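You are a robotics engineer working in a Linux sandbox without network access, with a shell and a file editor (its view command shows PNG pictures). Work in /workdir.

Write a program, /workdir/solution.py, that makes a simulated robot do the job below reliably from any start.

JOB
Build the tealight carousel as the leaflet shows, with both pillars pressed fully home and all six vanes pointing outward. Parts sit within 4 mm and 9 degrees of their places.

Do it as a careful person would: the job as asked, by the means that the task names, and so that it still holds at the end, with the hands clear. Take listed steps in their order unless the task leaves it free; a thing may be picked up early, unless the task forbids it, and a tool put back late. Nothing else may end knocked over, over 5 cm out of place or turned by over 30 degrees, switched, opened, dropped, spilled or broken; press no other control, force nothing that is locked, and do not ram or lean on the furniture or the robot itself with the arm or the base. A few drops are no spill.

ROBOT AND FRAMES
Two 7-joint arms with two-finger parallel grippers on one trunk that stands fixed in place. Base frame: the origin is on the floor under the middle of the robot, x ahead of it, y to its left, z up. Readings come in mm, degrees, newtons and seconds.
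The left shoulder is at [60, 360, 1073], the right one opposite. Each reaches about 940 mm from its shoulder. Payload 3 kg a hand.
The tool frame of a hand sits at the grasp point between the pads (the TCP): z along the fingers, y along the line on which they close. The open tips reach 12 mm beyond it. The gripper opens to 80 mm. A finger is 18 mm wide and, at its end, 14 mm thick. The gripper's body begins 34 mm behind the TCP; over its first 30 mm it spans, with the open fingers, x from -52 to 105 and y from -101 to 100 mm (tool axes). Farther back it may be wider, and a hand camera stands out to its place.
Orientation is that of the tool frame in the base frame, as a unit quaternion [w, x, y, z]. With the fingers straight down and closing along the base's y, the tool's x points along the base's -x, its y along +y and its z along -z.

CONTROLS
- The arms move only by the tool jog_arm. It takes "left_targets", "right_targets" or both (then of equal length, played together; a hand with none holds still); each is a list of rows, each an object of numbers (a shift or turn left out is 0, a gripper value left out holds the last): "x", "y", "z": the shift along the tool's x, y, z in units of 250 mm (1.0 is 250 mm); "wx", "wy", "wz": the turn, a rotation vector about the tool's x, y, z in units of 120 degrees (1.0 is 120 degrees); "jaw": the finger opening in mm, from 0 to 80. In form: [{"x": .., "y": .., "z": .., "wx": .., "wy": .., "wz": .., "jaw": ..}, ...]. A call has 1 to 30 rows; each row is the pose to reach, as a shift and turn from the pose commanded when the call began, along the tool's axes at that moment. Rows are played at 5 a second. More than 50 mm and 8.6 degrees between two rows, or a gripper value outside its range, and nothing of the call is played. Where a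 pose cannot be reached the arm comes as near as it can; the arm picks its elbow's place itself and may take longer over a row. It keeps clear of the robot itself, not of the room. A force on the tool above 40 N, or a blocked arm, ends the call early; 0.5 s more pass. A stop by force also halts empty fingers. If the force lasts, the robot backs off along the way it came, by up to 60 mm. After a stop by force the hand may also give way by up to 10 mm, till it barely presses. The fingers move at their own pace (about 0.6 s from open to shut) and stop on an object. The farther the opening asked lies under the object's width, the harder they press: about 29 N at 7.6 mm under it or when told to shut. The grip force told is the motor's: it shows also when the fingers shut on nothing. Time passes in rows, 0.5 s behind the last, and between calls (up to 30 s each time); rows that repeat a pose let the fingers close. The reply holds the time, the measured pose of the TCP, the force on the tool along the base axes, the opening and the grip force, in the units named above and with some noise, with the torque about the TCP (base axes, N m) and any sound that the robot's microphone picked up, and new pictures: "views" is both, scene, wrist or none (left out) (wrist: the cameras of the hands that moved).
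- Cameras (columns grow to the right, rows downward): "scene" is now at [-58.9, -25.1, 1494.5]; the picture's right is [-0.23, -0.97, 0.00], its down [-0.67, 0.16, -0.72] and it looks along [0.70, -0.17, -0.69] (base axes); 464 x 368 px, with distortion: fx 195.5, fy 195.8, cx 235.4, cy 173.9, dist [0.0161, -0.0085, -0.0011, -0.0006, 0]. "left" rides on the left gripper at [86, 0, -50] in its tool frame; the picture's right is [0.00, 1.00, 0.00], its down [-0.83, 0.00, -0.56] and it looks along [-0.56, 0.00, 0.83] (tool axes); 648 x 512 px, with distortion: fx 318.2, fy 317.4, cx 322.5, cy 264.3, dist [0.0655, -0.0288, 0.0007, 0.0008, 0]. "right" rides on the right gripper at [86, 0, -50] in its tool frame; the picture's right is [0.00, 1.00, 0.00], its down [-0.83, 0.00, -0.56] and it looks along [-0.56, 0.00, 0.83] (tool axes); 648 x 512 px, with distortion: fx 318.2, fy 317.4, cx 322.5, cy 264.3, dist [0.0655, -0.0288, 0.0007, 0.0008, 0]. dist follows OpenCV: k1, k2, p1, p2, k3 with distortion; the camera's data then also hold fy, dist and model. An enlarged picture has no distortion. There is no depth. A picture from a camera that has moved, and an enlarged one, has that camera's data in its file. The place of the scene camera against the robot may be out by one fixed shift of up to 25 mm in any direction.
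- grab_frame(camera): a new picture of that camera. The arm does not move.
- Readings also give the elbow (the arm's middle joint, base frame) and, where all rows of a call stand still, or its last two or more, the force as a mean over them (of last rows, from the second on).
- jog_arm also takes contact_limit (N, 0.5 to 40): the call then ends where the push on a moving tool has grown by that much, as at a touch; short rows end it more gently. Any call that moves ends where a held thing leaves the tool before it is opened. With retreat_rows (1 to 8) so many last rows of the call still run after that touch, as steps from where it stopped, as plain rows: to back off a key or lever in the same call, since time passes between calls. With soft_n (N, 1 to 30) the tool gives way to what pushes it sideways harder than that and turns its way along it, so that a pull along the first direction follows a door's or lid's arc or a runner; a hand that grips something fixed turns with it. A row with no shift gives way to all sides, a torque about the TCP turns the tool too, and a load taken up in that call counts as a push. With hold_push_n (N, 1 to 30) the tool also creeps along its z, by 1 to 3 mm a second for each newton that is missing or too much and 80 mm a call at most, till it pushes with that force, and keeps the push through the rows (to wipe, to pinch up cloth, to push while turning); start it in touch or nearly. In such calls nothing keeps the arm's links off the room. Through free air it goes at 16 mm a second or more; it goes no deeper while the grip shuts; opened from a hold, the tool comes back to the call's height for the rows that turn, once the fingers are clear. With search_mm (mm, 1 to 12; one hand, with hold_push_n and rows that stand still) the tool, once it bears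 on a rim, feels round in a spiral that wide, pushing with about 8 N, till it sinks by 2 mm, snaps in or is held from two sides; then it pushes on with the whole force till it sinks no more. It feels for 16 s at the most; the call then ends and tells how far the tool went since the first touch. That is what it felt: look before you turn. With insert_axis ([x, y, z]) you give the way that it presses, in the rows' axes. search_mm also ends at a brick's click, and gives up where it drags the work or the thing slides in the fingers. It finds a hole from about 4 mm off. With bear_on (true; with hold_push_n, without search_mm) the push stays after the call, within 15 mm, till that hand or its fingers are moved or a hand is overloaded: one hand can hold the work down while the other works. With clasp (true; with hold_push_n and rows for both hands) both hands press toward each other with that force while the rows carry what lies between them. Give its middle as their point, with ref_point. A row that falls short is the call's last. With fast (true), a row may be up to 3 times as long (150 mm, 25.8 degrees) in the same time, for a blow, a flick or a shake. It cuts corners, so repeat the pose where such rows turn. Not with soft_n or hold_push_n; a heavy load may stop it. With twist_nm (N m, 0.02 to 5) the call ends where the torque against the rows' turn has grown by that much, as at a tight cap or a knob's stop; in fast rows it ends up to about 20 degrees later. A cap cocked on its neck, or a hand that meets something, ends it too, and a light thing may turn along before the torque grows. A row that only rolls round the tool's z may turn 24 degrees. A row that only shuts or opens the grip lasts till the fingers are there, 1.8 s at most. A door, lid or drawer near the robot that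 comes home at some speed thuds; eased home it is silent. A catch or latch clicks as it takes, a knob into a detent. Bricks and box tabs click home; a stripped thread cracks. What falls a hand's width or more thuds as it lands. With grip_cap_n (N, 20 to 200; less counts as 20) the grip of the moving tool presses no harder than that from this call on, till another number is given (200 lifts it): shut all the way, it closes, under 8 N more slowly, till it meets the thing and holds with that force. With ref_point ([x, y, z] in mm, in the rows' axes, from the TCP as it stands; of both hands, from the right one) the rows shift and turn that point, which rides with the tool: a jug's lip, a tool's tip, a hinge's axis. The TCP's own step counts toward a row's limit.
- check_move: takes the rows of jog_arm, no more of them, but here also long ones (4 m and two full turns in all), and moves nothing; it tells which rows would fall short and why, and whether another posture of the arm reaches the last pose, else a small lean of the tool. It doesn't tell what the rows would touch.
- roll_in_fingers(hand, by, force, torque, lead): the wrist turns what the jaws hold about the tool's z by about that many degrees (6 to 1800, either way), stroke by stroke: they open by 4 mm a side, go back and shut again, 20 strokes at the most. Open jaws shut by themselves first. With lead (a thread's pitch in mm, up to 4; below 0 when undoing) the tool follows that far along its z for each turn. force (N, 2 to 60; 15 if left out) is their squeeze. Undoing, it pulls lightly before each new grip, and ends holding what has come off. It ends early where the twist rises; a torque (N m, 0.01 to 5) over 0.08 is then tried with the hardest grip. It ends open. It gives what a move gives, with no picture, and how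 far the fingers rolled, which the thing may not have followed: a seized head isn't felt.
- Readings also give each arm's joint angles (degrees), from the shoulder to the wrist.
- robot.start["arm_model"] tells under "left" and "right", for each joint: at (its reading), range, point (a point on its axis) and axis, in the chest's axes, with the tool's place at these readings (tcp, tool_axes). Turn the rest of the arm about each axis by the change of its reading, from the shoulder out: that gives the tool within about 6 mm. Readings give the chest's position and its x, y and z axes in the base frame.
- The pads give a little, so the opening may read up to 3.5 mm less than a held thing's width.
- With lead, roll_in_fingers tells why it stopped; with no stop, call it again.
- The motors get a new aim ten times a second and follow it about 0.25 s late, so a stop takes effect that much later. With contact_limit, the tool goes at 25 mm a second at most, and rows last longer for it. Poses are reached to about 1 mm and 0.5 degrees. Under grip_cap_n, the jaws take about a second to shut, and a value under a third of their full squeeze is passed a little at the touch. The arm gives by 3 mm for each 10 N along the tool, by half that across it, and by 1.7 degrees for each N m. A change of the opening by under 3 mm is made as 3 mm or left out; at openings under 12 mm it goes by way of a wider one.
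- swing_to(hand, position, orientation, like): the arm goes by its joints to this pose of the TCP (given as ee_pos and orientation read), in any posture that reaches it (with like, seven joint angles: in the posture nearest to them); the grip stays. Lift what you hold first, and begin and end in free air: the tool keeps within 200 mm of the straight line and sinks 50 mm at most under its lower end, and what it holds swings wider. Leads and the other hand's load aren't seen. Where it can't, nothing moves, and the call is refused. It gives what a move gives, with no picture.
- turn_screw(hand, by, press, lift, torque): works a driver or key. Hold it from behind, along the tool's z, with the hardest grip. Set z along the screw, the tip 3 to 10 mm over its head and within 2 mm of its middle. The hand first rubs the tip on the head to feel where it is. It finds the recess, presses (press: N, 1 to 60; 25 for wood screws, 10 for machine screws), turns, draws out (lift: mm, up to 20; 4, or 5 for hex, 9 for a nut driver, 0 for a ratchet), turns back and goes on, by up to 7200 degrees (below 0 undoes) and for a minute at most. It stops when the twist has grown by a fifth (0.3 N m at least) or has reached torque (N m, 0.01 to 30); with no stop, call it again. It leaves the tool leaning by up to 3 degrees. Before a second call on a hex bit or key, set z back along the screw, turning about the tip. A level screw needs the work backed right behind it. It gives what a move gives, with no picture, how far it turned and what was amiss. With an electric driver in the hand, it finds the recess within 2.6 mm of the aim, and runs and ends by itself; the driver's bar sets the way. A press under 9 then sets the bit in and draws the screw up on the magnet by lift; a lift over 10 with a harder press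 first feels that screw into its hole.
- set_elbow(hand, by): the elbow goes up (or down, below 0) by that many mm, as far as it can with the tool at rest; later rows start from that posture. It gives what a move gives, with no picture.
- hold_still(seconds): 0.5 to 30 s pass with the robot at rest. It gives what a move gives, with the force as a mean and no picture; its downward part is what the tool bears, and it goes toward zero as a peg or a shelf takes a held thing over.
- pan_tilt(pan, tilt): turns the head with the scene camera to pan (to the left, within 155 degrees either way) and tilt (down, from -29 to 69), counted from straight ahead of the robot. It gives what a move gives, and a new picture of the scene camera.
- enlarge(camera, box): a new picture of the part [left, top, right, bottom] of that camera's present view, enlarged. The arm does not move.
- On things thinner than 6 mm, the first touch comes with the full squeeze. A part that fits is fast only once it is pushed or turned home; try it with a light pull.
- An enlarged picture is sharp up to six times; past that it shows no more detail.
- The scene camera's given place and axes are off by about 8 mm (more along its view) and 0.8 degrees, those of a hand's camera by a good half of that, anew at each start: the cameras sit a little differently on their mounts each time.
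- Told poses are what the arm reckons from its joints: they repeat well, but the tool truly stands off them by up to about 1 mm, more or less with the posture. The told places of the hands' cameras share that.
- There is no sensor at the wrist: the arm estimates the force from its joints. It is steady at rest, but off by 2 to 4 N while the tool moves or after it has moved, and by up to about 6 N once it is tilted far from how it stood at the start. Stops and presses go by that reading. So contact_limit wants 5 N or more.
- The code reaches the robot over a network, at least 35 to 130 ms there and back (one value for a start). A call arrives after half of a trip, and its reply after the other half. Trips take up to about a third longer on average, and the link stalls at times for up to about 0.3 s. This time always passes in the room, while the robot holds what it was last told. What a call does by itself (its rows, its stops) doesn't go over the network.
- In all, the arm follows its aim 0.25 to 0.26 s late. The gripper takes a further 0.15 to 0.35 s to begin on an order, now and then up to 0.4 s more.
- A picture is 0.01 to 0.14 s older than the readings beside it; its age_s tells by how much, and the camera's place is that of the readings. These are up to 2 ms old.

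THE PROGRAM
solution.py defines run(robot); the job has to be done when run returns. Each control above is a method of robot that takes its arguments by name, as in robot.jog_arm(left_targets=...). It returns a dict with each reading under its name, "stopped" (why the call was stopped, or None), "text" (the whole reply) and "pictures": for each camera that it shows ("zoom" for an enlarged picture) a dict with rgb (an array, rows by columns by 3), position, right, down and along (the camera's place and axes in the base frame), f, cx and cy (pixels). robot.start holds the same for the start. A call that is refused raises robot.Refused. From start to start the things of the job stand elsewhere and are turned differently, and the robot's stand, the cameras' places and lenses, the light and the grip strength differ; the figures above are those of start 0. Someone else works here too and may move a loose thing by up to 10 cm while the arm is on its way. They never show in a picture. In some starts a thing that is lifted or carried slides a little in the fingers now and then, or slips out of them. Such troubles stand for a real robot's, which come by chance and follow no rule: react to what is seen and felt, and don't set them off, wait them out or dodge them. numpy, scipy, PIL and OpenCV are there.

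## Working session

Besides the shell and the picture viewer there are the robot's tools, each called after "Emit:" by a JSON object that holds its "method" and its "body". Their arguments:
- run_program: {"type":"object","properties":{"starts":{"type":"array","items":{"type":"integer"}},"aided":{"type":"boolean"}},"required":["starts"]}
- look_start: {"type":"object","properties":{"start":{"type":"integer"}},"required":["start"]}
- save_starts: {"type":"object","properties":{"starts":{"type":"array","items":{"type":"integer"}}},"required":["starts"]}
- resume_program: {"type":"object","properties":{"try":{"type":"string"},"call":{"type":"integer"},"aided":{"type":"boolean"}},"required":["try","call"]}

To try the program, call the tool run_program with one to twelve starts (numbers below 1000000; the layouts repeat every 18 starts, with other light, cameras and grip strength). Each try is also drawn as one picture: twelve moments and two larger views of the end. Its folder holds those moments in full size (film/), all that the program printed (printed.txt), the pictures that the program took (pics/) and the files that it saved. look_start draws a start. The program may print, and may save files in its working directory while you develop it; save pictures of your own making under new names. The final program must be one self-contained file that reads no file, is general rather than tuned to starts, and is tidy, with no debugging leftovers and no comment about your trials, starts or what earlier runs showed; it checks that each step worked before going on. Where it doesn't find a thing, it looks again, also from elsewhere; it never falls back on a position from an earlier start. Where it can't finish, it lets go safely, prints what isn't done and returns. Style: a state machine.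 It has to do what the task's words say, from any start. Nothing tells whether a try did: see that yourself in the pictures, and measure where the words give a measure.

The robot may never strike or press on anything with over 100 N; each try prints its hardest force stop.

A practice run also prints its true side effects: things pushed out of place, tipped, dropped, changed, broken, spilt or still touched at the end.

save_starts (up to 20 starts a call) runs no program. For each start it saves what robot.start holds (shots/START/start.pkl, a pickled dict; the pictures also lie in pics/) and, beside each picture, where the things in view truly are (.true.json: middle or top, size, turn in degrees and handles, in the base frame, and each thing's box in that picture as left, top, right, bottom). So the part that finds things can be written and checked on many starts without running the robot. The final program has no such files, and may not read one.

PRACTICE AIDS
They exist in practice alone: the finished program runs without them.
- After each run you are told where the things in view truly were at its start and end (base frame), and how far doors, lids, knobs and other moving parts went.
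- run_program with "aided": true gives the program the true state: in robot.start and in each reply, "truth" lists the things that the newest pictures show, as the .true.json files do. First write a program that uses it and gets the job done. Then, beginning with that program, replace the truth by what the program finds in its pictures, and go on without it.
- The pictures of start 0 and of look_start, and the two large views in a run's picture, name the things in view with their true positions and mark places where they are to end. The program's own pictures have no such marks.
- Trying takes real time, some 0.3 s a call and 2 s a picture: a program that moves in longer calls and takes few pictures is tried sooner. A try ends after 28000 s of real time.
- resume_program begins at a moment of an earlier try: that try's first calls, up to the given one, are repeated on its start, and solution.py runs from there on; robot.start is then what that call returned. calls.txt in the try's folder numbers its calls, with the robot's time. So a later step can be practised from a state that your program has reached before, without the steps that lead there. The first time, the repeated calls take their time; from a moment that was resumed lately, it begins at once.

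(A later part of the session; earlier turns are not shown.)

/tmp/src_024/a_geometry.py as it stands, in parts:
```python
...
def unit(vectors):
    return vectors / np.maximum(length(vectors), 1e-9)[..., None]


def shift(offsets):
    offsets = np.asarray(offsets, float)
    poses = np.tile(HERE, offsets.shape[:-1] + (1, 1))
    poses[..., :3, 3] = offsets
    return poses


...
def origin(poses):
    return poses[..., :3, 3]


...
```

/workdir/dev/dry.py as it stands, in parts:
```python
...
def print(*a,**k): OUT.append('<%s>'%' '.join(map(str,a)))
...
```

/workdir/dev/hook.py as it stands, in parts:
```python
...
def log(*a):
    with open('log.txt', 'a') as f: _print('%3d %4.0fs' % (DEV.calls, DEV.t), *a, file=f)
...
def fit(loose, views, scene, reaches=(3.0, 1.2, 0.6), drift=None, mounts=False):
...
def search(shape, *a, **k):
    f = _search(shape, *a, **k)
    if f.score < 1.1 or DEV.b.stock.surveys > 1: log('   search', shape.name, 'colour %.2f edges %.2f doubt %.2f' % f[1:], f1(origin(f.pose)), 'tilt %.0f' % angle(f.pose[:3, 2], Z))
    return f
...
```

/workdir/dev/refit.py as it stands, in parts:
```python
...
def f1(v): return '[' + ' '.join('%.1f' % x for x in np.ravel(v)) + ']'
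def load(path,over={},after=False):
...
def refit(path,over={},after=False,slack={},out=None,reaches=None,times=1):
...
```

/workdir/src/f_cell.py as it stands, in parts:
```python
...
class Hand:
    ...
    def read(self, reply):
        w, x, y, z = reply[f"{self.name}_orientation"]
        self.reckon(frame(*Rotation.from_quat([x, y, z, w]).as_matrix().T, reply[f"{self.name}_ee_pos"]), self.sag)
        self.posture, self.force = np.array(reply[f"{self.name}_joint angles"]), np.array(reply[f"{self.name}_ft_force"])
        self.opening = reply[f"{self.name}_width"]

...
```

```bash
cd /workdir && grep -n "m09[5-9]\|m10[0-9]\|m11[0-9]" runs/025_start0/log.txt | head -3; awk '/m098/,/m112/' runs/025_start0/log.txt | cut -c1-200 | head -70
```

```text
240:662 1084s    m095 vane 0.86 [-0.0 0.0 0.0 0.1 -0.0 -0.2] drift [0.2 0.0 -0.1]
241:668 1095s    m096 vane 0.93 [-0.4 -0.1 -0.4 0.4 0.6 -0.1] drift 
245:678 1111s    m097 hub 0.85 [-0.2 -0.3 0.1 0.1 -0.0 0.1] | vane 0.95 [-0.8 -0.1 0.9 -0.3 -0.4 -0.1] misfit [4.2 38.1 0.4] drift [-0.3 0.1 -0.2]
682 1117s    m098 hub 0.87 [-0.1 -0.2 -0.3 -0.0 0.1 -0.4] | vane 0.97 [-0.1 -0.1 0.1 -0.2 0.0 0.0] misfit [0.7 16.8 0.6] drift [-0.3 0.1 -0.3]
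683 1119s    slide right off [-0.2 1.2 -0.0 0.2 -0.2 0.0] F [-0.8 0.3 0.6] [-0.7 0.0 0.3]
686 1120s    m099 hub 0.88 [0.1 0.4 -0.1 0.0 -0.0 0.0] | vane 0.97 [0.0 -0.0 0.0 -0.1 0.0 0.0] misfit [0.8 16.8 0.3] drift [-0.2 0.3 -0.4]
690 1122s    m100 hub 0.89 [0.2 -0.0 0.1 0.0 -0.0 0.1] | vane 0.97 [-0.1 -0.0 0.0 -0.0 -0.0 -0.0] misfit [0.8 16.7 0.2] drift [-0.1 0.2 -0.3]
691 1126s    slide right off [-0.2 0.1 0.2 0.2 0.0 -0.1] F [-0.3 -0.4 -0.3] [0.5 -0.2 1.5]
696 1131s    m101 hub 0.90 [0.1 0.2 0.2 -1.1 1.9 -0.0] | vane 0.97 [1.0 0.6 -0.2 -0.9 1.2 -0.3] misfit [0.3 0.5 2.8] drift [-0.2 0.4 -0.1]
696 1131s APPROACH right vane cost 1.6 at [827.1 -425.0 777.3] tilt 3 w 6.5 skew [0.0 0.0 0.0] part tilt 3
701 1138s    m102 vane 0.91 [0.4 0.6 0.2 -0.1 -0.1 0.2] drift 
706 1146s    m103 vane 0.91 [-0.1 0.0 -0.4 -0.0 0.8 0.1] drift 
706 1146s INSERT right cost 1.0 opening 6.2
711 1160s    LEG right 12 apart 30 [10.5 41.8 -12.4 60.7 9.3 79.5 5.1] [14.2 48.6 -4.5 48.2 1.8 85.6 105.1] off [8.3 2.4 -18.3 -1.7 14.2 1.8 -4.8] [0.9 -0.7 0.3 0.2 0.2 0.2]
715 1164s    sag right tool [4.0 1.7 4.4 0.2 0.2 -0.3] there [3.8 1.9 4.4]
719 1174s    sag left tool [2.5 3.7 2.5 -0.3 -0.0 -0.0] there [2.6 3.4 2.9]
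721 1174s    m104 hub 0.83 [0.8 -0.8 0.1 -0.1 0.2 -0.0] | vane 0.56 [0.1 -0.1 -0.1 -0.1 0.0 -0.0] misfit [5.4 42.6 0.4] drift [-0.2 -0.1 0.4]
725 1180s    m105 hub 0.77 [-0.0 0.1 -0.2 -0.2 0.0 0.1] | vane 0.61 [0.1 -0.0 0.3 0.0 0.8 0.1] misfit [0.9 17.6 0.5] drift [-0.2 0.0 0.2]
726 1184s    slide right off [0.4 0.5 2.9 -0.3 -0.4 -0.2] F [0.0 0.2 0.8] [1.2 0.7 3.0]
727 1185s    slide right off [-0.8 -1.0 -2.8 0.0 0.6 0.3] F [1.2 0.7 3.0] [1.8 -0.9 -0.1]
730 1186s    m106 hub 0.67 [-0.3 -0.4 -0.1 -0.6 -0.2 1.8] | vane 0.61 [-0.0 -0.0 0.0 0.0 0.0 0.0] misfit [0.9 14.6 1.9] drift [0.0 0.1 0.2]
734 1188s    m107 hub 0.74 [0.5 0.1 0.0 -0.1 0.2 0.0] | vane 0.63 [0.0 -0.0 -0.0 0.0 -0.0 0.0] misfit [0.9 16.5 0.6] drift [-0.0 -0.1 0.2]
735 1192s    slide right off [0.0 0.2 3.0 0.1 -0.3 -0.1] F [0.3 0.2 0.8] [0.9 1.8 7.7]
736 1193s    slide right off [-0.0 -0.3 -2.8 -0.4 -0.1 0.4] F [0.9 1.8 7.7] [1.7 0.4 0.2]
739 1194s    m108 hub 0.73 [0.8 -0.6 0.1 0.4 0.0 -3.2] | vane 0.63 [-0.0 0.0 0.0 0.0 0.0 0.0] misfit [0.7 14.1 3.7] drift [0.1 -0.0 0.4]
743 1197s    m109 hub 0.75 [0.1 0.3 -0.3 -0.2 0.0 -0.4] | vane 0.62 [0.1 -0.0 0.1 0.1 0.5 0.1] misfit [2.2 17.6 0.5] drift [0.1 -0.1 0.2]
744 1200s    slide right off [0.5 0.1 3.8 -0.2 -0.1 -0.1] F [0.5 -0.8 0.9] [1.2 0.7 5.0]
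745 1201s    slide right off [-0.1 -0.4 -3.6 -0.1 0.1 -0.1] F [1.2 0.7 5.0] [0.5 0.3 -0.1]
748 1202s    m110 hub 0.68 [-0.1 0.3 -0.1 -0.3 -0.1 3.7] | vane 0.62 [-0.0 -0.0 0.2 0.0 0.2 0.0] misfit [0.6 13.5 3.9] drift [0.2 0.1 0.2]
749 1204s    slide right off [-0.8 -0.2 -0.5 0.3 -0.1 0.3] F [0.5 0.3 -0.1] [1.0 0.6 -0.5]
752 1205s    m111 hub 0.69 [-0.1 0.2 0.1 -0.0 0.2 0.2] | vane 0.64 [-0.0 -0.0 0.1 -0.0 0.0 -0.0] misfit [2.1 16.3 0.4] drift [0.0 0.0 0.2]
756 1208s    m112 hub 0.70 [-0.1 -0.3 0.1 0.0 -0.0 0.0] | vane 0.64 [0.0 0.0 0.0 -0.0 0.0 0.0] misfit [2.3 16.7 0.3] drift [-0.0 -0.2 0.3]
```

```bash
cd /workdir && awk '/m119/,/m137/' runs/025_start14/log.txt | cut -c1-200 | head -70
```

```text
839 1372s    m119 hub 0.85 [0.5 -0.2 -0.2 -0.1 -0.0 -0.0] | vane 0.90 [-0.0 0.0 0.2 -0.1 0.1 -0.0] misfit [2.2 17.1 0.3] drift [-0.1 -1.0 -2.0]
840 1375s    slide right off [0.2 0.0 0.6 -0.0 -0.0 0.4] F [0.9 -2.3 -2.3] [1.9 -2.1 -0.1]
845 1380s    m120 hub 0.85 [0.9 -0.5 0.1 0.9 0.5 2.3] | vane 0.88 [-0.3 -0.5 0.2 0.2 0.1 2.3] misfit [0.4 0.5 2.8] drift [-0.2 -1.0 -1.8]
845 1380s APPROACH right vane cost 0.9 at [619.6 -424.8 778.4] tilt 4 w 6.5 skew [0.0 0.0 0.0] part tilt 4
853 1395s    m121 vane 0.92 [-0.1 0.3 -0.1 -0.4 0.2 0.1] drift 
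854 1399s    slide right off [-0.6 -1.3 0.5 0.3 -0.2 -0.1] F [0.3 -1.1 0.4] [1.1 -1.3 -0.6]
858 1404s    m122 vane 0.93 [-0.7 -0.0 1.2 0.1 1.0 0.0] drift 
858 1404s INSERT right cost 0.2 opening 6.3
862 1409s    sag right tool [0.7 3.9 3.8 -0.3 -0.1 -1.1] there [1.0 3.5 3.8]
866 1417s    sag left tool [3.4 5.1 2.9 -0.0 -0.3 -1.0] there [0.5 4.1 3.3]
868 1417s    m123 hub 0.56 [-0.0 -1.2 1.0 1.9 1.3 0.8] | vane 0.92 [-0.0 0.1 -0.0 0.2 -0.1 0.0] misfit [6.4 41.6 3.5] drift [0.0 -0.1 0.3]
872 1424s    m124 hub 0.60 [-0.0 -0.2 0.2 0.2 -0.0 -0.9] | vane 0.92 [0.0 -0.0 -0.2 0.1 -0.1 0.0] misfit [1.7 17.1 0.9] drift [0.0 -0.3 0.3]
873 1426s    STOP jog_arm stopped in row 7 (right hand): contact
873 1426s    slide right off [1.9 -1.1 14.4 0.2 -0.7 0.6] F [-0.5 -3.1 -0.1] [1.1 -1.0 0.1]
874 1428s    slide right off [-0.8 1.0 -1.3 -0.2 0.5 0.1] F [1.1 -1.0 0.1] [0.9 -1.3 -1.5]
877 1429s    m125 hub 0.62 [0.0 0.3 0.1 -0.4 -0.4 -1.8] | vane 0.93 [0.1 0.0 -0.2 -0.1 -0.7 -0.0] misfit [1.0 16.6 2.0] drift [0.2 -0.2 0.4]
878 1431s    STOP jog_arm stopped in row 6 (right hand): contact
878 1431s    slide right off [0.5 -0.6 14.7 0.4 -0.1 0.6] F [1.0 -1.6 -1.6] [1.4 -0.5 0.7]
882 1433s    m126 hub 0.59 [-0.3 -0.3 0.2 0.2 -0.1 -0.3] | vane 0.92 [0.0 0.0 0.0 -0.1 -0.2 -0.0] misfit [3.3 16.2 0.4] drift [-0.0 -0.2 0.5]
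883 1436s    STOP jog_arm stopped in row 6 (right hand): contact
883 1436s    slide right off [1.2 -0.9 14.5 -0.2 0.1 0.1] F [2.2 -0.7 -1.5] [1.2 -2.0 1.9]
884 1437s    slide right off [0.2 0.7 -0.8 -0.2 0.1 0.1] F [1.2 -2.0 1.9] [1.9 -1.4 -0.5]
887 1438s    m127 hub 0.57 [0.4 0.4 -0.0 -0.2 -0.1 -1.0] | vane 0.93 [0.0 -0.0 -0.0 -0.0 0.0 0.0] misfit [1.3 16.2 1.1] drift [0.1 -0.3 0.4]
888 1441s    STOP jog_arm stopped in row 6 (right hand): contact
888 1441s    slide right off [2.2 -0.9 15.1 0.6 -0.5 0.6] F [2.0 -1.5 -0.3] [-0.3 -1.5 1.1]
889 1442s    slide right off [-1.2 0.9 -1.0 -0.2 0.8 -0.3] F [-0.3 -1.5 1.1] [0.1 -2.0 -0.3]
892 1443s    m128 hub 0.59 [0.4 0.4 0.1 -0.3 0.4 -0.0] | vane 0.93 [0.0 -0.0 0.0 -0.0 -0.0 0.0] misfit [1.2 15.6 0.5] drift [0.1 -0.4 0.3]
896 1446s    m129 hub 0.64 [-0.1 0.1 0.2 -0.1 -0.1 0.0] | vane 0.92 [-0.0 0.0 -0.0 -0.0 -0.0 -0.0] misfit [2.9 16.6 0.3] drift [0.0 -0.3 0.3]
897 1448s    STOP jog_arm stopped in row 6 (right hand): contact
897 1448s    slide right off [0.9 -1.1 14.4 0.1 -0.4 0.1] F [-0.8 -1.3 -1.2] [-0.1 -1.3 2.0]
898 1449s    slide right off [0.0 0.3 -0.8 -0.3 0.2 -0.3] F [-0.1 -1.3 2.0] [1.1 -2.2 -1.0]
901 1450s    m130 hub 0.60 [-0.2 -0.1 0.1 0.1 -0.3 0.4] | vane 0.92 [0.0 -0.0 0.1 -0.0 0.0 -0.0] misfit [0.8 16.2 1.0] drift [0.2 -0.2 0.4]
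902 1453s    STOP jog_arm stopped in row 6 (right hand): contact
902 1453s    slide right off [1.4 0.0 14.3 -0.4 0.1 -0.2] F [1.0 -2.2 -1.0] [1.5 -2.1 2.1]
903 1454s    slide right off [-0.0 0.8 -1.1 0.2 0.5 -0.2] F [1.5 -2.1 2.1] [1.3 -2.0 1.4]
906 1455s    m131 hub 0.70 [-0.2 0.3 0.6 -0.9 -0.5 -1.6] | vane 0.93 [-0.0 0.0 -0.0 -0.0 -0.1 -0.0] misfit [5.2 15.5 2.1] drift [0.3 -0.3 0.2]
910 1458s    m132 hub 0.71 [-0.6 0.6 0.6 -0.4 -0.3 -0.5] | vane 0.96 [0.0 0.0 0.0 -0.0 -0.0 -0.0] misfit [5.9 16.7 0.9] drift [0.1 -0.3 0.3]
914 1461s    m133 hub 0.82 [-0.6 1.0 0.5 -0.0 0.1 0.1] | vane 0.95 [0.0 -0.0 0.1 -0.0 0.1 0.0] misfit [4.9 16.3 0.3] drift [0.1 -0.4 0.3]
915 1463s    STOP jog_arm stopped in row 6 (right hand): contact
915 1463s    slide right off [1.0 -0.9 12.4 0.2 -0.1 -0.1] F [1.1 -2.5 -1.1] [0.2 -3.3 0.9]
916 1465s    slide right off [-0.5 0.9 -0.9 -0.3 -0.1 -0.1] F [0.2 -3.3 0.9] [-0.3 -1.7 -2.1]
919 1466s    m134 hub 0.88 [0.0 1.2 0.0 -0.7 0.6 0.7] | vane 0.96 [0.0 -0.0 -0.1 -0.0 -0.0 0.0] misfit [3.6 15.8 1.2] drift [0.2 -0.2 0.3]
923 1469s    m135 hub 0.88 [-0.1 0.1 0.1 0.1 -0.1 0.1] | vane 0.96 [0.0 0.0 -0.0 0.0 -0.0 0.0] misfit [3.3 17.1 0.1] drift [0.1 -0.2 0.3]
924 1470s    slide right off [-0.4 0.9 0.2 -0.1 -0.1 -0.2] F [-0.7 -2.0 -1.0] [0.6 -2.3 -1.8]
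927 1471s    m136 hub 0.88 [0.0 0.2 0.1 -0.0 0.0 -0.0] | vane 0.95 [0.0 0.0 -0.0 -0.0 -0.0 -0.0] misfit [4.7 17.1 0.1] drift [0.1 -0.1 0.3]
928 1474s    STOP jog_arm stopped in row 7 (right hand): contact
928 1474s    slide right off [0.9 -0.1 12.2 0.1 -0.4 -0.2] F [0.5 -2.5 -1.7] [0.2 -3.7 1.5]
929 1475s    slide right off [-0.8 0.6 -1.1 -0.3 0.7 0.4] F [0.2 -3.7 1.5] [3.5 -2.0 -2.2]
932 1476s    m137 hub 0.90 [0.3 -0.6 0.1 -0.1 -0.7 -0.0] | vane 0.96 [-0.0 0.0 -0.0 0.0 -0.0 0.0] misfit [4.6 16.0 1.5] drift [0.1 -0.2 0.4]
```

```bash
cd /workdir && for s in 0 14; do echo == $s; grep -E "sag|INSERT|SURVEY" runs/025_start$s/log.txt | sed -e 's/tool \[.*there/there/' | awk '{$2="";print}' | tr '\n' ';' | cut -c1-3800 | sed -e 's/INSERT/\nINS/g' -e 's/cost [0-9.]* opening//g'; echo; done
```

```text
== 0
0  SURVEY;44  
INS right  36.9;51  sag right there [-0.6 -0.7 0.8];56  sag left there [-1.0 1.0 0.2];80  
INS right  36.7;85  sag right there [-0.7 -0.0 -0.2];90  sag left there [0.1 2.0 -1.0];116  
INS right  36.7;120  sag right there [0.7 -1.0 0.8];125  sag left there [-1.2 0.7 1.8];150  
INS right  36.7;155  sag right there [0.7 -0.5 -0.3];160  sag left there [0.8 0.8 -0.1];182  
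INS right  5.5;187  sag right there [0.9 -0.1 0.3];193  sag left there [1.9 1.0 -0.2];249  
INS right  19.6;253  sag right there [1.0 -0.3 2.1];257  sag left there [2.5 1.6 1.0];305  sag right there [2.1 -0.7 2.2];324  
INS right  20.2;328  sag right there [1.6 -0.5 1.4];331  sag left there [2.0 -2.9 0.3];356  
INS right  17.7;359  sag right there [1.0 -0.9 1.2];363  sag left there [1.2 -0.0 0.6];379  sag right there [1.5 -0.3 2.0];385  sag left there [-0.8 4.1 2.0];398  
INS right  17.7;402  sag right there [1.0 0.2 2.6];406  sag left there [2.1 0.3 0.5];422  sag right there [1.3 0.5 3.1];427  sag left there [2.3 0.6 0.6];433  sag right there [1.7 0.8 2.5];438  sag left there [3.2 0.4 0.8];452  
INS right  21.6;457  sag right there [2.5 1.9 1.6];463  sag left there [3.4 1.7 2.0];491  
INS right  17.3;496  sag right there [2.3 1.4 2.4];501  sag left there [3.0 2.4 1.8];525  
INS right  17.3;529  sag right there [2.0 1.3 2.7];534  sag left there [1.4 2.1 3.3];559  
INS right  15.1;563  sag right there [1.5 2.5 2.4];567  sag left there [1.8 3.7 2.4];608  sag left there [0.4 0.5 -0.5];645  sag left there [-0.4 -0.6 0.1];660  sag right there [0.3 0.4 -0.3];669  
INS right  6.2;672  sag right there [1.6 2.4 2.1];676  sag left there [2.6 3.3 2.1];706  
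INS right  6.2;715  sag right there [3.8 1.9 4.4];719  sag left there [2.6 3.4 2.9];786  SURVEY;820  SURVEY;860  SURVEY;903  
INS right  15.1;907  sag right there [-0.0 -0.5 0.7];915  sag left there [0.4 0.3 0.6];950  sag left there [-0.4 0.6 0.1];968  sag right there [-0.5 0.4 -1.2];977  
INS right  6.2;981  sag right there [0.2 -0.6 0.7];986  sag left there [0.2 0.6 1.3];1000  SURVEY;1006  SURVEY;1038  SURVEY;1068  SURVEY;1101  SURVEY;1134  SURVEY;

== 14
0  SURVEY;64  
INS right  36.5;68  sag right there [-0.2 -0.3 0.6];72  sag left there [-1.6 1.1 -0.2];96  
INS right  36.5;100  sag right there [-0.9 0.2 0.5];104  sag left there [-0.5 1.4 0.0];125  
INS right  36.9;129  sag right there [-0.4 0.4 1.2];135  sag left there [-2.2 1.9 2.3];156  
INS right  36.7;160  sag right there [-0.5 0.5 1.0];169  sag left there [-0.8 0.5 1.0];192  
INS right  5.6;196  sag right there [-0.5 -0.2 1.5];203  sag left there [-0.8 1.2 0.7];238  
INS right  20.0;243  sag right there [0.3 0.4 2.2];247  sag left there [0.1 1.2 1.4];264  sag right there [0.1 -0.2 1.5];305  
INS right  20.2;310  sag right there [0.3 0.5 2.0];315  sag left there [0.2 0.9 1.7];340  
INS right  17.8;343  sag right there [-0.1 0.6 1.9];347  sag left there [-0.3 1.8 0.5];363  sag right there [0.6 1.1 2.7];369  sag left there [-0.0 1.2 0.2];375  sag right there [1.1 2.0 2.7];381  sag left there [0.9 2.1 0.4];387  sag right there [1.7 3.0 2.5];393  sag left there [1.5 3.6 0.7];406  
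INS right  17.5;410  sag right there [0.2 3.1 3.2];415  sag left there [-0.1 3.9 2.1];431  sag right there [0.4 2.7 4.1];437  sag left there [-0.0 3.9 2.9];451  
INS right  21.8;455  sag right there [1.9 3.5 3.6];462  sag left there [2.3 4.3 3.5];497  
INS right  17.5;501  sag right there [3.2 2.9 4.4];505  sag left there [3.2 4.0 3.4];527  
INS right  17.6;531  sag right there [0.6 2.9 4.5];534  sag left there [1.3 3.8 3.9];559  
INS right  15.1;563  sag right there [1.6 3.8 3.7];568  sag left there [1.8 4.5 4.2];592  
INS right  6.3;599  sag right there [2.2 3.6 3.3];608  sag left there [2.8 4.0 3.6];645  sag left there [-0.1 0.2 -0.2];661  sag right there [-0.0 0.7 -0.7];670  
INS right  6.5;674  sag right there [1.6 3.4 3.3];678  sag left there [2.3 3.9 2.9];708  sag left there [-0.7 0.3 -0.5];724  sag right there [0.3 0.5 -1.2];734  
INS right  6.5;739  sag right there [2.0 2.7 3.8];743  sag left there [2.5 3.4 2.7];767  
INS right  6.1;773  sag right there [2.2 3.1 4.3];776  sag left there [2.9 5.3 4.0];800  
INS right  6.3;804  sag right there [2.8 0.9 0.1];811  sag left there [1.5 2.9 4.2];858  
INS right  6.3;862  sag right there [1.0 3.5 3.8];866  sag left there [0.5 4.1 3.3];949  SURVEY;980  
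INS right  6.1;983  sag right there [-0.0 1.2 3.3];987  sag left there [0.1 1.3 2.3];1003  sag right there [-0.1 0.8 3.5];1011  SURVEY;
```

```bash
cd /workdir && cat > dev/t60.py <<'E'
import re,glob,collections
import numpy as np
D=collections.defaultdict(list)
for f in sorted(glob.glob('runs/025_*/log.txt')):
    for l in open(f):
        m=re.search(r'(m\d\d\d) (.*) misfit \[(.*?)\] drift \[',l)
        if not m: continue
        items=re.findall(r'([a-z]{3,4}) (\d\.\d\d) \[',m.group(2))
        if len(items)<2: continue
        h=float(m.group(3).split()[1])
        key=items[-1][0]
        D[key].append((min(float(s) for _,s in items),f.split('/')[1][4:],m.group(1),items,h))
for k,v in D.items():
    s=np.array([x[0] for x in v]); print(k,len(v),np.percentile(s,[2,10,25,50,75]).round(2))
    low=collections.defaultdict(list)
    for x in v:
        if x[0]<0.72: low[x[1]].append(x[2][1:]+':'+'/'.join(s[2:] for _,s in x[3]))
    for r,a in low.items(): print('    ',r,len(a),' '.join(a[:7]))
E
python3 dev/t60.py; sed -n '/^class Body/,/^def /p' src/a_geometry.py
```

```text
teal 159 [0.61 0.7  0.73 0.78 0.82]
     start0 2 008:85/64 009:58/79
     start11 1 010:69/95
     start12 23 015:71/79 019:70/81 020:68/79 021:70/79 022:71/80 023:71/79 024:70/79
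     start2 3 009:84/68 010:64/69 020:63/78
     start4 1 017:71/84
turn 59 [0.68 0.69 0.7  0.79 0.82]
     start12 16 058:69/88 059:68/88 060:69/89 061:70/88 062:69/88 063:70/88 064:70/90
     start16 1 028:71/94
tree 70 [0.62 0.72 0.74 0.78 0.84]
     start0 4 033:91/60 034:90/70 040:87/68 047:92/71
     start6 3 034:95/61 035:93/63 036:94/68
pill 96 [0.55 0.64 0.71 0.77 0.82]
     start0 4 058:66/92 059:63/86 061:55/90 062:61/91
     start10 1 059:61/96
     start11 3 057:71/92 058:63/95 059:71/95
     start14 2 051:67/96 052:71/96
     start15 4 058:70/87 059:69/88 060:70/95 061:65/95
     start16 6 054:70/90 055:71/89 056:62/95 057:58/95 058:49/95 059:54/92
     start2 1 056:69/96
     start6 4 053:68/94 056:69/95 057:65/90 058:64/95
beam 49 [0.66 0.8  0.84 0.86 0.87]
     start11 1 063:90/88/85/66
     start16 1 063:90/91/91/63
fini 123 [0.68 0.72 0.75 0.8  0.88]
     start16 3 082:71/73 083:69/74 084:70/81
     start2 5 078:87/65 079:84/71 086:84/67 094:69/76 099:73/71
     start6 2 077:90/68 082:91/70
hub 47 [0.64 0.81 0.84 0.86 0.88]
     start0 3 123:89/69 124:86/64 125:87/64
vane 216 [0.58 0.63 0.83 0.87 0.9 ]
     start0 16 104:83/56 105:77/61 106:67/61 107:74/63 108:73/63 109:75/62 110:68/62
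     start11 1 108:87/41
     start14 13 113:62/89 114:70/88 115:71/90 123:56/92 124:60/92 125:62/93 126:59/92
     start15 1 108:92/62
```

```bash
cd /workdir && grep -n "class Body" -A48 src/*.py | cut -d- -f3- | head -80
```

```text
src/b_parts.py:70:class Body:
    """A thing at a pose. Once built in it knows its seat; while it is held, grip is the tool's pose in its frame."""

    def __init__(self, shape, pose):
        self.shape, self.pose, self.seat, self.grip = shape, pose, None, None

    @property
    def pivot(self):
        """The frame in which it is apt to shift and turn."""
        return shift(origin(self.pose)) if self.grip is None else self.pose @ self.grip

    @property
    def riders(self):
        """The parts that are built directly on it."""
        return [seat.part for seat in self.seat.children if seat.part] if self.seat else []

    @property
    def markers(self):
        """The riders that show how it is turned."""
        return [rider for rider in self.riders if rider.shape in (TREE, VANE)]

    def move_to(self, pose, but=()):
        """Moves it together with what is built on it."""
        for rider in self.riders:
            if rider not in but:
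                rider.move_to(pose @ inverse(self.pose) @ rider.pose, but)
        self.pose = pose

    @property
    def centre(self):
        return carry(self.pose, self.shape.centre)[0]

    @property
    def solids(self):
        return self.shape.solids.at(self.pose)


def tipped(*degrees):
    return [about(Y, a)[:3, 2] for a in degrees]


RACK_TOP = 23.8
BASE_TOP, RING_HEIGHT = 24.3, 5.5
RINGS = [(x, y) for x in (-40.0, 40.0) for y in (-61.0, 61.0)]
PILLAR_X = 72.0
BASE = Shape(
    "base",
    [lathe([(98, 1), (99.7, 3.8), (99.7, BASE_TOP - 2), (97.4, BASE_TOP)], "walnut", corners=48)]
    + [lathe([(21.7, BASE_TOP), (21.7, BASE_TOP + RING_HEIGHT)], "brass", ring) for ring in RINGS],
```

```bash
cd /workdir && cat > dev/t61.py <<'E'
exec(open('/workdir/dev/refit.py').read())
import time
def multi(path,offs):
    out=[]
    for o in offs:
        loose,views,scene,d=load(path)
        held=[b for b in loose if b.grip is not None]
        sight=unit(list(loose)[-1].centre-origin(views[0].pose)); side=unit(np.cross(sight,Z)); up=np.cross(side,sight)
        off=np.array(o)@(sight,side,up)
        views[0].pose=shift(off)@views[0].pose
        for b in held: b.pose=shift(off)@b.pose
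        g=list(loose)[0]; p=list(loose)[-1]
        sup=fit(loose,views,scene,d['reaches'],d['drift'])[0]
        rel=origin(p.pose)-origin(g.pose)
        out.append((np.mean(list(sup.values())),o,[round(s,2) for s in sup.values()],rel))
    return out
offs=[(0,0,0),(3,0,0),(-3,0,0),(6,0,0),(-6,0,0),(0,3,0),(0,-3,0),(0,0,3),(0,0,-3)]
for a in sys.argv[1:]:
    r,m=a.split(':'); t=time.time()
    out=multi('runs/025_start%s/m%03d.pkl'%(r,int(m)),offs)
    b=max(out,key=lambda x:x[0])
    print(a,np.array(out[0][2])*100,'best',b[1],np.array(b[2])*100,'change',f1(b[3]-out[0][3]),' all',' '.join('%d'%(100*x[0]) for x in out),'%.1fs'%(time.time()-t))
E
python3 dev/t61.py 0:104 0:105 0:110 14:123 14:124 14:128 14:113 0:8 2:9 12:19 12:58 0:33 6:34 0:58 0:61 16:56 16:58 10:59 11:63 16:63 16:82 2:78 2:94 6:77 0:123 11:108 15:108
```

```text
0:104 [86. 56.] best (3, 0, 0) [84. 91.] change [-0.4 -0.3 -2.0]  all 71 87 69 74 68 82 65 68 87 1.0s
0:105 [77. 60.] best (3, 0, 0) [80. 92.] change [-1.0 0.1 -2.7]  all 68 86 66 75 65 79 69 65 84 1.0s
0:110 [67. 62.] best (3, 0, 0) [77. 91.] change [-0.5 -0.1 -2.9]  all 64 83 61 74 59 75 65 61 82 0.9s
14:123 [55. 92.] best (3, 0, 0) [72. 93.] change [0.5 -0.1 -1.4]  all 73 82 66 69 60 70 71 71 78 0.9s
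14:124 [58. 92.] best (0, 3, 0) [68. 92.] change [1.8 -3.1 -0.7]  all 74 79 68 64 60 80 74 74 76 1.0s
14:128 [59. 92.] best (0, 3, 0) [79. 93.] change [1.8 -3.6 -1.0]  all 75 76 71 65 60 85 76 74 76 1.0s
14:113 [54. 89.] best (0, 0, 3) [86. 95.] change [-3.0 1.4 1.7]  all 71 61 79 58 74 74 67 90 57 1.0s
0:8 [84. 72.] best (3, 0, 0) [83. 75.] change [-0.3 -0.3 -1.5]  all 77 79 67 67 70 71 69 61 61 0.9s
2:9 [79. 68.] best (3, 0, 0) [82. 78.] change [0.2 -0.2 -0.4]  all 73 79 66 76 72 67 72 64 63 0.9s
12:19 [66. 81.] best (3, 0, 0) [76. 92.] change [0.4 -0.0 -0.4]  all 73 83 69 67 68 74 70 68 70 0.8s
12:58 [70. 88.] best (0, 3, 0) [72. 92.] change [-1.6 -2.5 0.4]  all 79 76 71 57 54 81 74 71 77 0.9s
0:33 [91. 61.] best (3, 0, 0) [86. 68.] change [-0.2 -0.2 -3.3]  all 75 77 76 69 75 68 71 67 66 0.9s
6:34 [95. 58.] best (0, -3, 0) [93. 62.] change [0.7 0.0 0.1]  all 76 69 71 60 54 70 77 67 64 0.9s
0:58 [63. 92.] best (0, 0, -3) [72. 94.] change [-0.2 -0.3 -1.5]  all 77 77 72 65 59 76 71 58 83 0.9s
0:61 [54. 89.] best (0, 0, -3) [64. 93.] change [0.5 0.1 -2.1]  all 71 75 65 74 54 69 66 53 78 1.0s
16:56 [59. 95.] best (0, 0, 0) [59. 95.] change [0.0 0.0 0.0]  all 76 75 73 75 64 75 68 61 75 1.0s
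16:58 [43. 93.] best (0, 0, -3) [68. 93.] change [-0.2 -0.0 -1.6]  all 67 75 68 71 61 70 48 63 80 0.9s
10:59 [58. 96.] best (3, 0, 0) [75. 95.] change [0.4 -0.2 -0.9]  all 76 85 68 81 64 74 74 62 84 0.9s
11:63 [90. 88. 84. 65.] best (0, 3, 0) [90. 88. 84. 67.] change [3.0 0.3 -0.3]  all 81 78 81 77 76 82 79 80 78 1.3s
16:63 [90. 91. 91. 62.] best (0, 3, 0) [90. 91. 91. 78.] change [3.0 -0.1 -0.1]  all 83 83 71 79 78 87 83 72 83 1.3s
16:82 [72. 73.] best (0, 0, -3) [79. 74.] change [-0.1 -1.6 -2.6]  all 72 70 74 64 69 68 74 73 76 0.7s
2:78 [87. 64.] best (0, 0, -3) [87. 69.] change [-0.4 -1.9 -2.6]  all 75 70 77 65 65 72 64 76 77 0.7s
2:94 [68. 76.] best (0, 3, 0) [71. 80.] change [1.0 -0.2 0.1]  all 72 60 69 57 60 75 58 69 66 0.8s
6:77 [90. 66.] best (-3, 0, 0) [89. 77.] change [-0.2 -2.8 2.1]  all 78 79 83 73 68 77 72 78 77 0.7s
0:123 [89. 69.] best (0, 0, 0) [89. 69.] change [0.0 0.0 0.0]  all 79 76 77 64 55 78 66 77 76 0.8s
11:108 [85. 41.] best (0, 0, 0) [85. 41.] change [0.0 0.0 0.0]  all 62 58 60 51 53 61 60 61 58 0.7s
15:108 [90. 62.] best (3, 0, 0) [90. 85.] change [0.1 -0.1 -0.0]  all 75 87 62 80 61 73 87 59 83 0.8s
```

```bash
cd /workdir && grep -vE "^[0-9]+ +[0-9]+s +(m[0-9]|sag|slide|LEG)" runs/025_start16/log.txt | awk '$1>640 || $1=="While" || $1=="Not"' | cut -c1-190 | head -70
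```

```text
While in state 'insert': the finial won't go in.
646  935s INSERT right cost 0.2 opening 17.3
666  964s APPROACH right hub cost 0.2 at [602.9 76.2 770.9] tilt 1 w 16.0 skew [0.0 0.0 0.0] part tilt 1
679  989s INSERT right cost 0.1 opening 15.1
699 1025s DRAG right vane cost 17.6 at [925.0 -546.9 769.4] pull [-79.7 13.2 0.0]
706 1068s    STOP jog_arm stopped in row 11 (right hand): contact
While in state 'drag': the right hand was held up: stopped in row 11 (right hand): the force on the tool changed by as much as was asked; the commanded pose now lies on the row's line, as fa
706 1068s RECOVER 
708 1071s SURVEY 
745 1122s    confirm: gone [('vane', '[911.1 -473.9 742.8]')] moved []
745 1122s    search vane colour 0.82 edges 0.84 doubt 0.00 [920.9 -473.2 743.2] tilt 83
745 1122s    parts 20 seated 14 top 738.9 [794.9 -25.0 738.9]
745 1122s APPROACH right vane cost 9.0 at [661.0 -241.1 755.4] tilt 1 w 12.8 skew [6.6 0.0 -0.5] part tilt 83
755 1152s HAND_OVER right cost 9.1 opening 12.2
770 1177s HAND_OVER left cost 5.0 opening 1.6
784 1200s INSERT right cost 0.7 opening 6.1
807 1228s DRAG right vane cost 14.6 at [777.3 -569.7 767.2] pull [-106.6 43.8 0.0]
819 1282s SURVEY 
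852 1325s    confirm: gone [] moved []
852 1325s    search vane colour 0.89 edges 0.94 doubt 0.00 [763.2 -508.2 751.6] tilt 31
852 1325s    parts 20 seated 15 top 738.9 [794.9 -25.0 738.9]
852 1325s APPROACH right vane cost 9.2 at [610.5 -517.1 754.6] tilt 3 w 12.8 skew [-4.9 -0.0 0.6] part tilt 83
862 1354s HAND_OVER right cost 9.4 opening 12.2
880 1382s HAND_OVER left cost 5.0 opening 1.6
894 1404s INSERT right cost 0.6 opening 6.1
913 1432s APPROACH left vane cost 8.7 at [562.8 -292.3 757.7] tilt 48 w 1.8 skew [12.1 -0.0 23.3] part tilt 82
927 1459s HAND_OVER left cost 5.1 opening 1.6
948 1495s INSERT right cost 0.7 opening 6.5
968 1524s APPROACH right vane cost 1.1 at [775.5 -425.0 777.0] tilt 4 w 6.5 skew [0.0 0.0 0.0] part tilt 4
979 1542s INSERT right cost 0.8 opening 6.5
996 1562s APPROACH right vane cost 4.1 at [748.5 -515.9 763.4] tilt 12 w 6.5 skew [21.9 0.0 2.4] part tilt 31
1007 1582s INSERT right cost 0.3 opening 6.1
While in state 'choose': there is no way to get at a vane.
1027 1612s RECOVER 
1027 1612s SURVEY 
1062 1660s    confirm: gone [] moved [('hub', '[0.8 1.8 -0.6 0.1 -0.0 0.2]'), ('vane', '[0.8 2.0 -0.5 0.1 -0.1 0.3]'), ('vane', '[0.9 2.2 -0.7 -0.3 -0.6 0.2]'), ('vane', '[1.3 2.0 -0.6 0.5 -
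1062 1660s    parts 20 seated 19 top 738.9 [794.9 -25.0 738.9]
While in state 'choose': there is no way to get at a vane.
1062 1660s RECOVER 
1062 1660s SURVEY 
1097 1717s    confirm: gone [] moved []
1097 1717s    parts 20 seated 19 top 738.9 [794.9 -25.0 738.9]
While in state 'choose': there is no way to get at a vane.
1097 1717s RECOVER 
1097 1717s SURVEY 
1135 1779s    confirm: gone [] moved []
1135 1779s    parts 20 seated 19 top 738.9 [794.9 -25.0 738.9]
While in state 'choose': there is no way to get at a vane.
1135 1779s RECOVER 
1135 1779s SURVEY 
1168 1831s    confirm: gone [] moved []
1168 1831s    parts 20 seated 19 top 738.9 [794.9 -25.0 738.9]
While in state 'choose': there is no way to get at a vane.
1168 1831s RECOVER 
1168 1831s SURVEY 
1203 1885s    confirm: gone [] moved []
1203 1885s    parts 20 seated 19 top 738.9 [794.9 -25.0 738.9]
While in state 'choose': there is no way to get at a vane.
1203 1885s RECOVER 
1203 1885s SURVEY 
1238 1940s    confirm: gone [] moved []
1238 1940s    parts 20 seated 19 top 738.9 [794.9 -25.0 738.9]
While in state 'choose': there is no way to get at a vane.
1238 1940s dev stop: mishaps
end; real 1949 s, cpu 381 s, mishaps 9
```

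```bash
cd /workdir && grep -H -A7 "DRAG" runs/025_start*/log.txt | cut -c10-200 | grep -E "DRAG|STOP|While|slide|search" | head -50
```

```text
start11/log.txt:157  237s DRAG left tealight cost 8.7 at [876.1 76.8 769.1] pull [-166.8 15.0 0.0]
start11/log.txt-168  274s    slide left off [-2.5 -0.6 -4.2 0.1 0.6 -0.1] F [7.8 -1.8 5.5] [1.0 -2.6 -0.2]
start11/log.txt:202  319s DRAG left tealight cost 12.6 at [875.8 74.1 769.2] pull [-97.9 -8.2 0.0]
start11/log.txt-211  352s    slide left off [-0.7 -0.6 0.5 0.1 0.2 -0.3] F [1.5 0.4 -1.0] [-0.8 -1.4 2.0]
start11/log.txt-214  361s    slide left off [-2.5 -0.6 -3.8 -0.0 0.3 -0.1] F [4.4 -0.7 3.8] [0.4 -0.6 -0.2]
start11/log.txt:674 1075s DRAG right vane cost 15.3 at [778.9 -572.5 768.0] pull [-32.4 36.3 0.0]
start11/log.txt-681 1117s    slide right off [0.9 -0.7 -0.0 0.1 -0.3 0.1] F [-2.9 1.0 1.2] [-4.3 0.5 4.2]
start11/log.txt-685 1127s    slide right off [-0.9 0.4 -0.2 -0.0 -0.0 0.0] F [-2.7 -0.4 2.6] [-2.8 -0.3 3.7]
start11/log.txt:717 1173s DRAG right vane cost 14.6 at [756.6 -574.2 767.6] pull [-34.7 40.3 0.0]
start11/log.txt-762 1272s    search vane colour 0.94 edges 0.86 doubt 0.00 [711.9 -588.8 744.6] tilt 84
start11/log.txt:762 1272s DRAG right vane cost 15.4 at [774.1 -576.6 769.2] pull [-39.2 44.8 0.0]
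start11/log.txt-773 1325s    slide right off [-0.4 1.8 -2.2 0.2 0.1 0.0] F [-1.2 -2.9 6.7] [-2.9 1.3 0.9]
start11/log.txt:874 1487s DRAG right vane cost 15.5 at [762.5 -576.3 767.3] pull [-46.0 45.9 0.0]
start11/log.txt-886 1537s    slide right off [0.6 -0.9 0.3 -0.0 0.0 0.0] F [-3.1 0.7 3.4] [-1.3 -0.1 1.8]
start11/log.txt:923 1589s DRAG right vane cost 14.9 at [757.9 -573.9 768.0] pull [-35.4 41.6 0.0]
start11/log.txt-933 1641s    slide right off [-0.7 0.1 -1.5 0.1 0.1 -0.0] F [-2.3 -1.8 4.3] [-2.8 3.5 0.5]
start16/log.txt:699 1025s DRAG right vane cost 17.6 at [925.0 -546.9 769.4] pull [-79.7 13.2 0.0]
start16/log.txt-706 1068s    STOP jog_arm stopped in row 11 (right hand): contact
start16/log.txt-706 1068s    slide right off [-4.6 1.5 8.5 0.1 -0.2 -0.2] F [0.3 1.9 0.2] [0.5 3.2 0.4]
start16/log.txt-While in state 'drag': the right hand was held up: stopped in row 11 (right hand): the force on the tool changed by as much as was asked; the commanded pose now lies on the ro
start16/log.txt:807 1228s DRAG right vane cost 14.6 at [777.3 -569.7 767.2] pull [-106.6 43.8 0.0]
start16/log.txt-815 1272s    slide right off [-0.7 0.2 -0.6 -0.6 0.1 -0.1] F [2.2 0.7 -0.7] [2.1 -0.2 -0.4]
start16/log.txt-818 1281s    slide right off [-0.9 0.5 -1.8 -0.1 0.1 0.1] F [3.5 0.5 3.2] [1.2 0.8 0.3]
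start4/log.txt:670 1054s DRAG right vane cost 14.2 at [623.4 -560.2 766.8] pull [-10.2 40.0 0.0]
start4/log.txt-681 1097s    slide right off [0.1 1.7 -1.5 0.3 0.1 0.1] F [-3.5 -5.1 7.1] [-0.3 0.0 -0.3]
```

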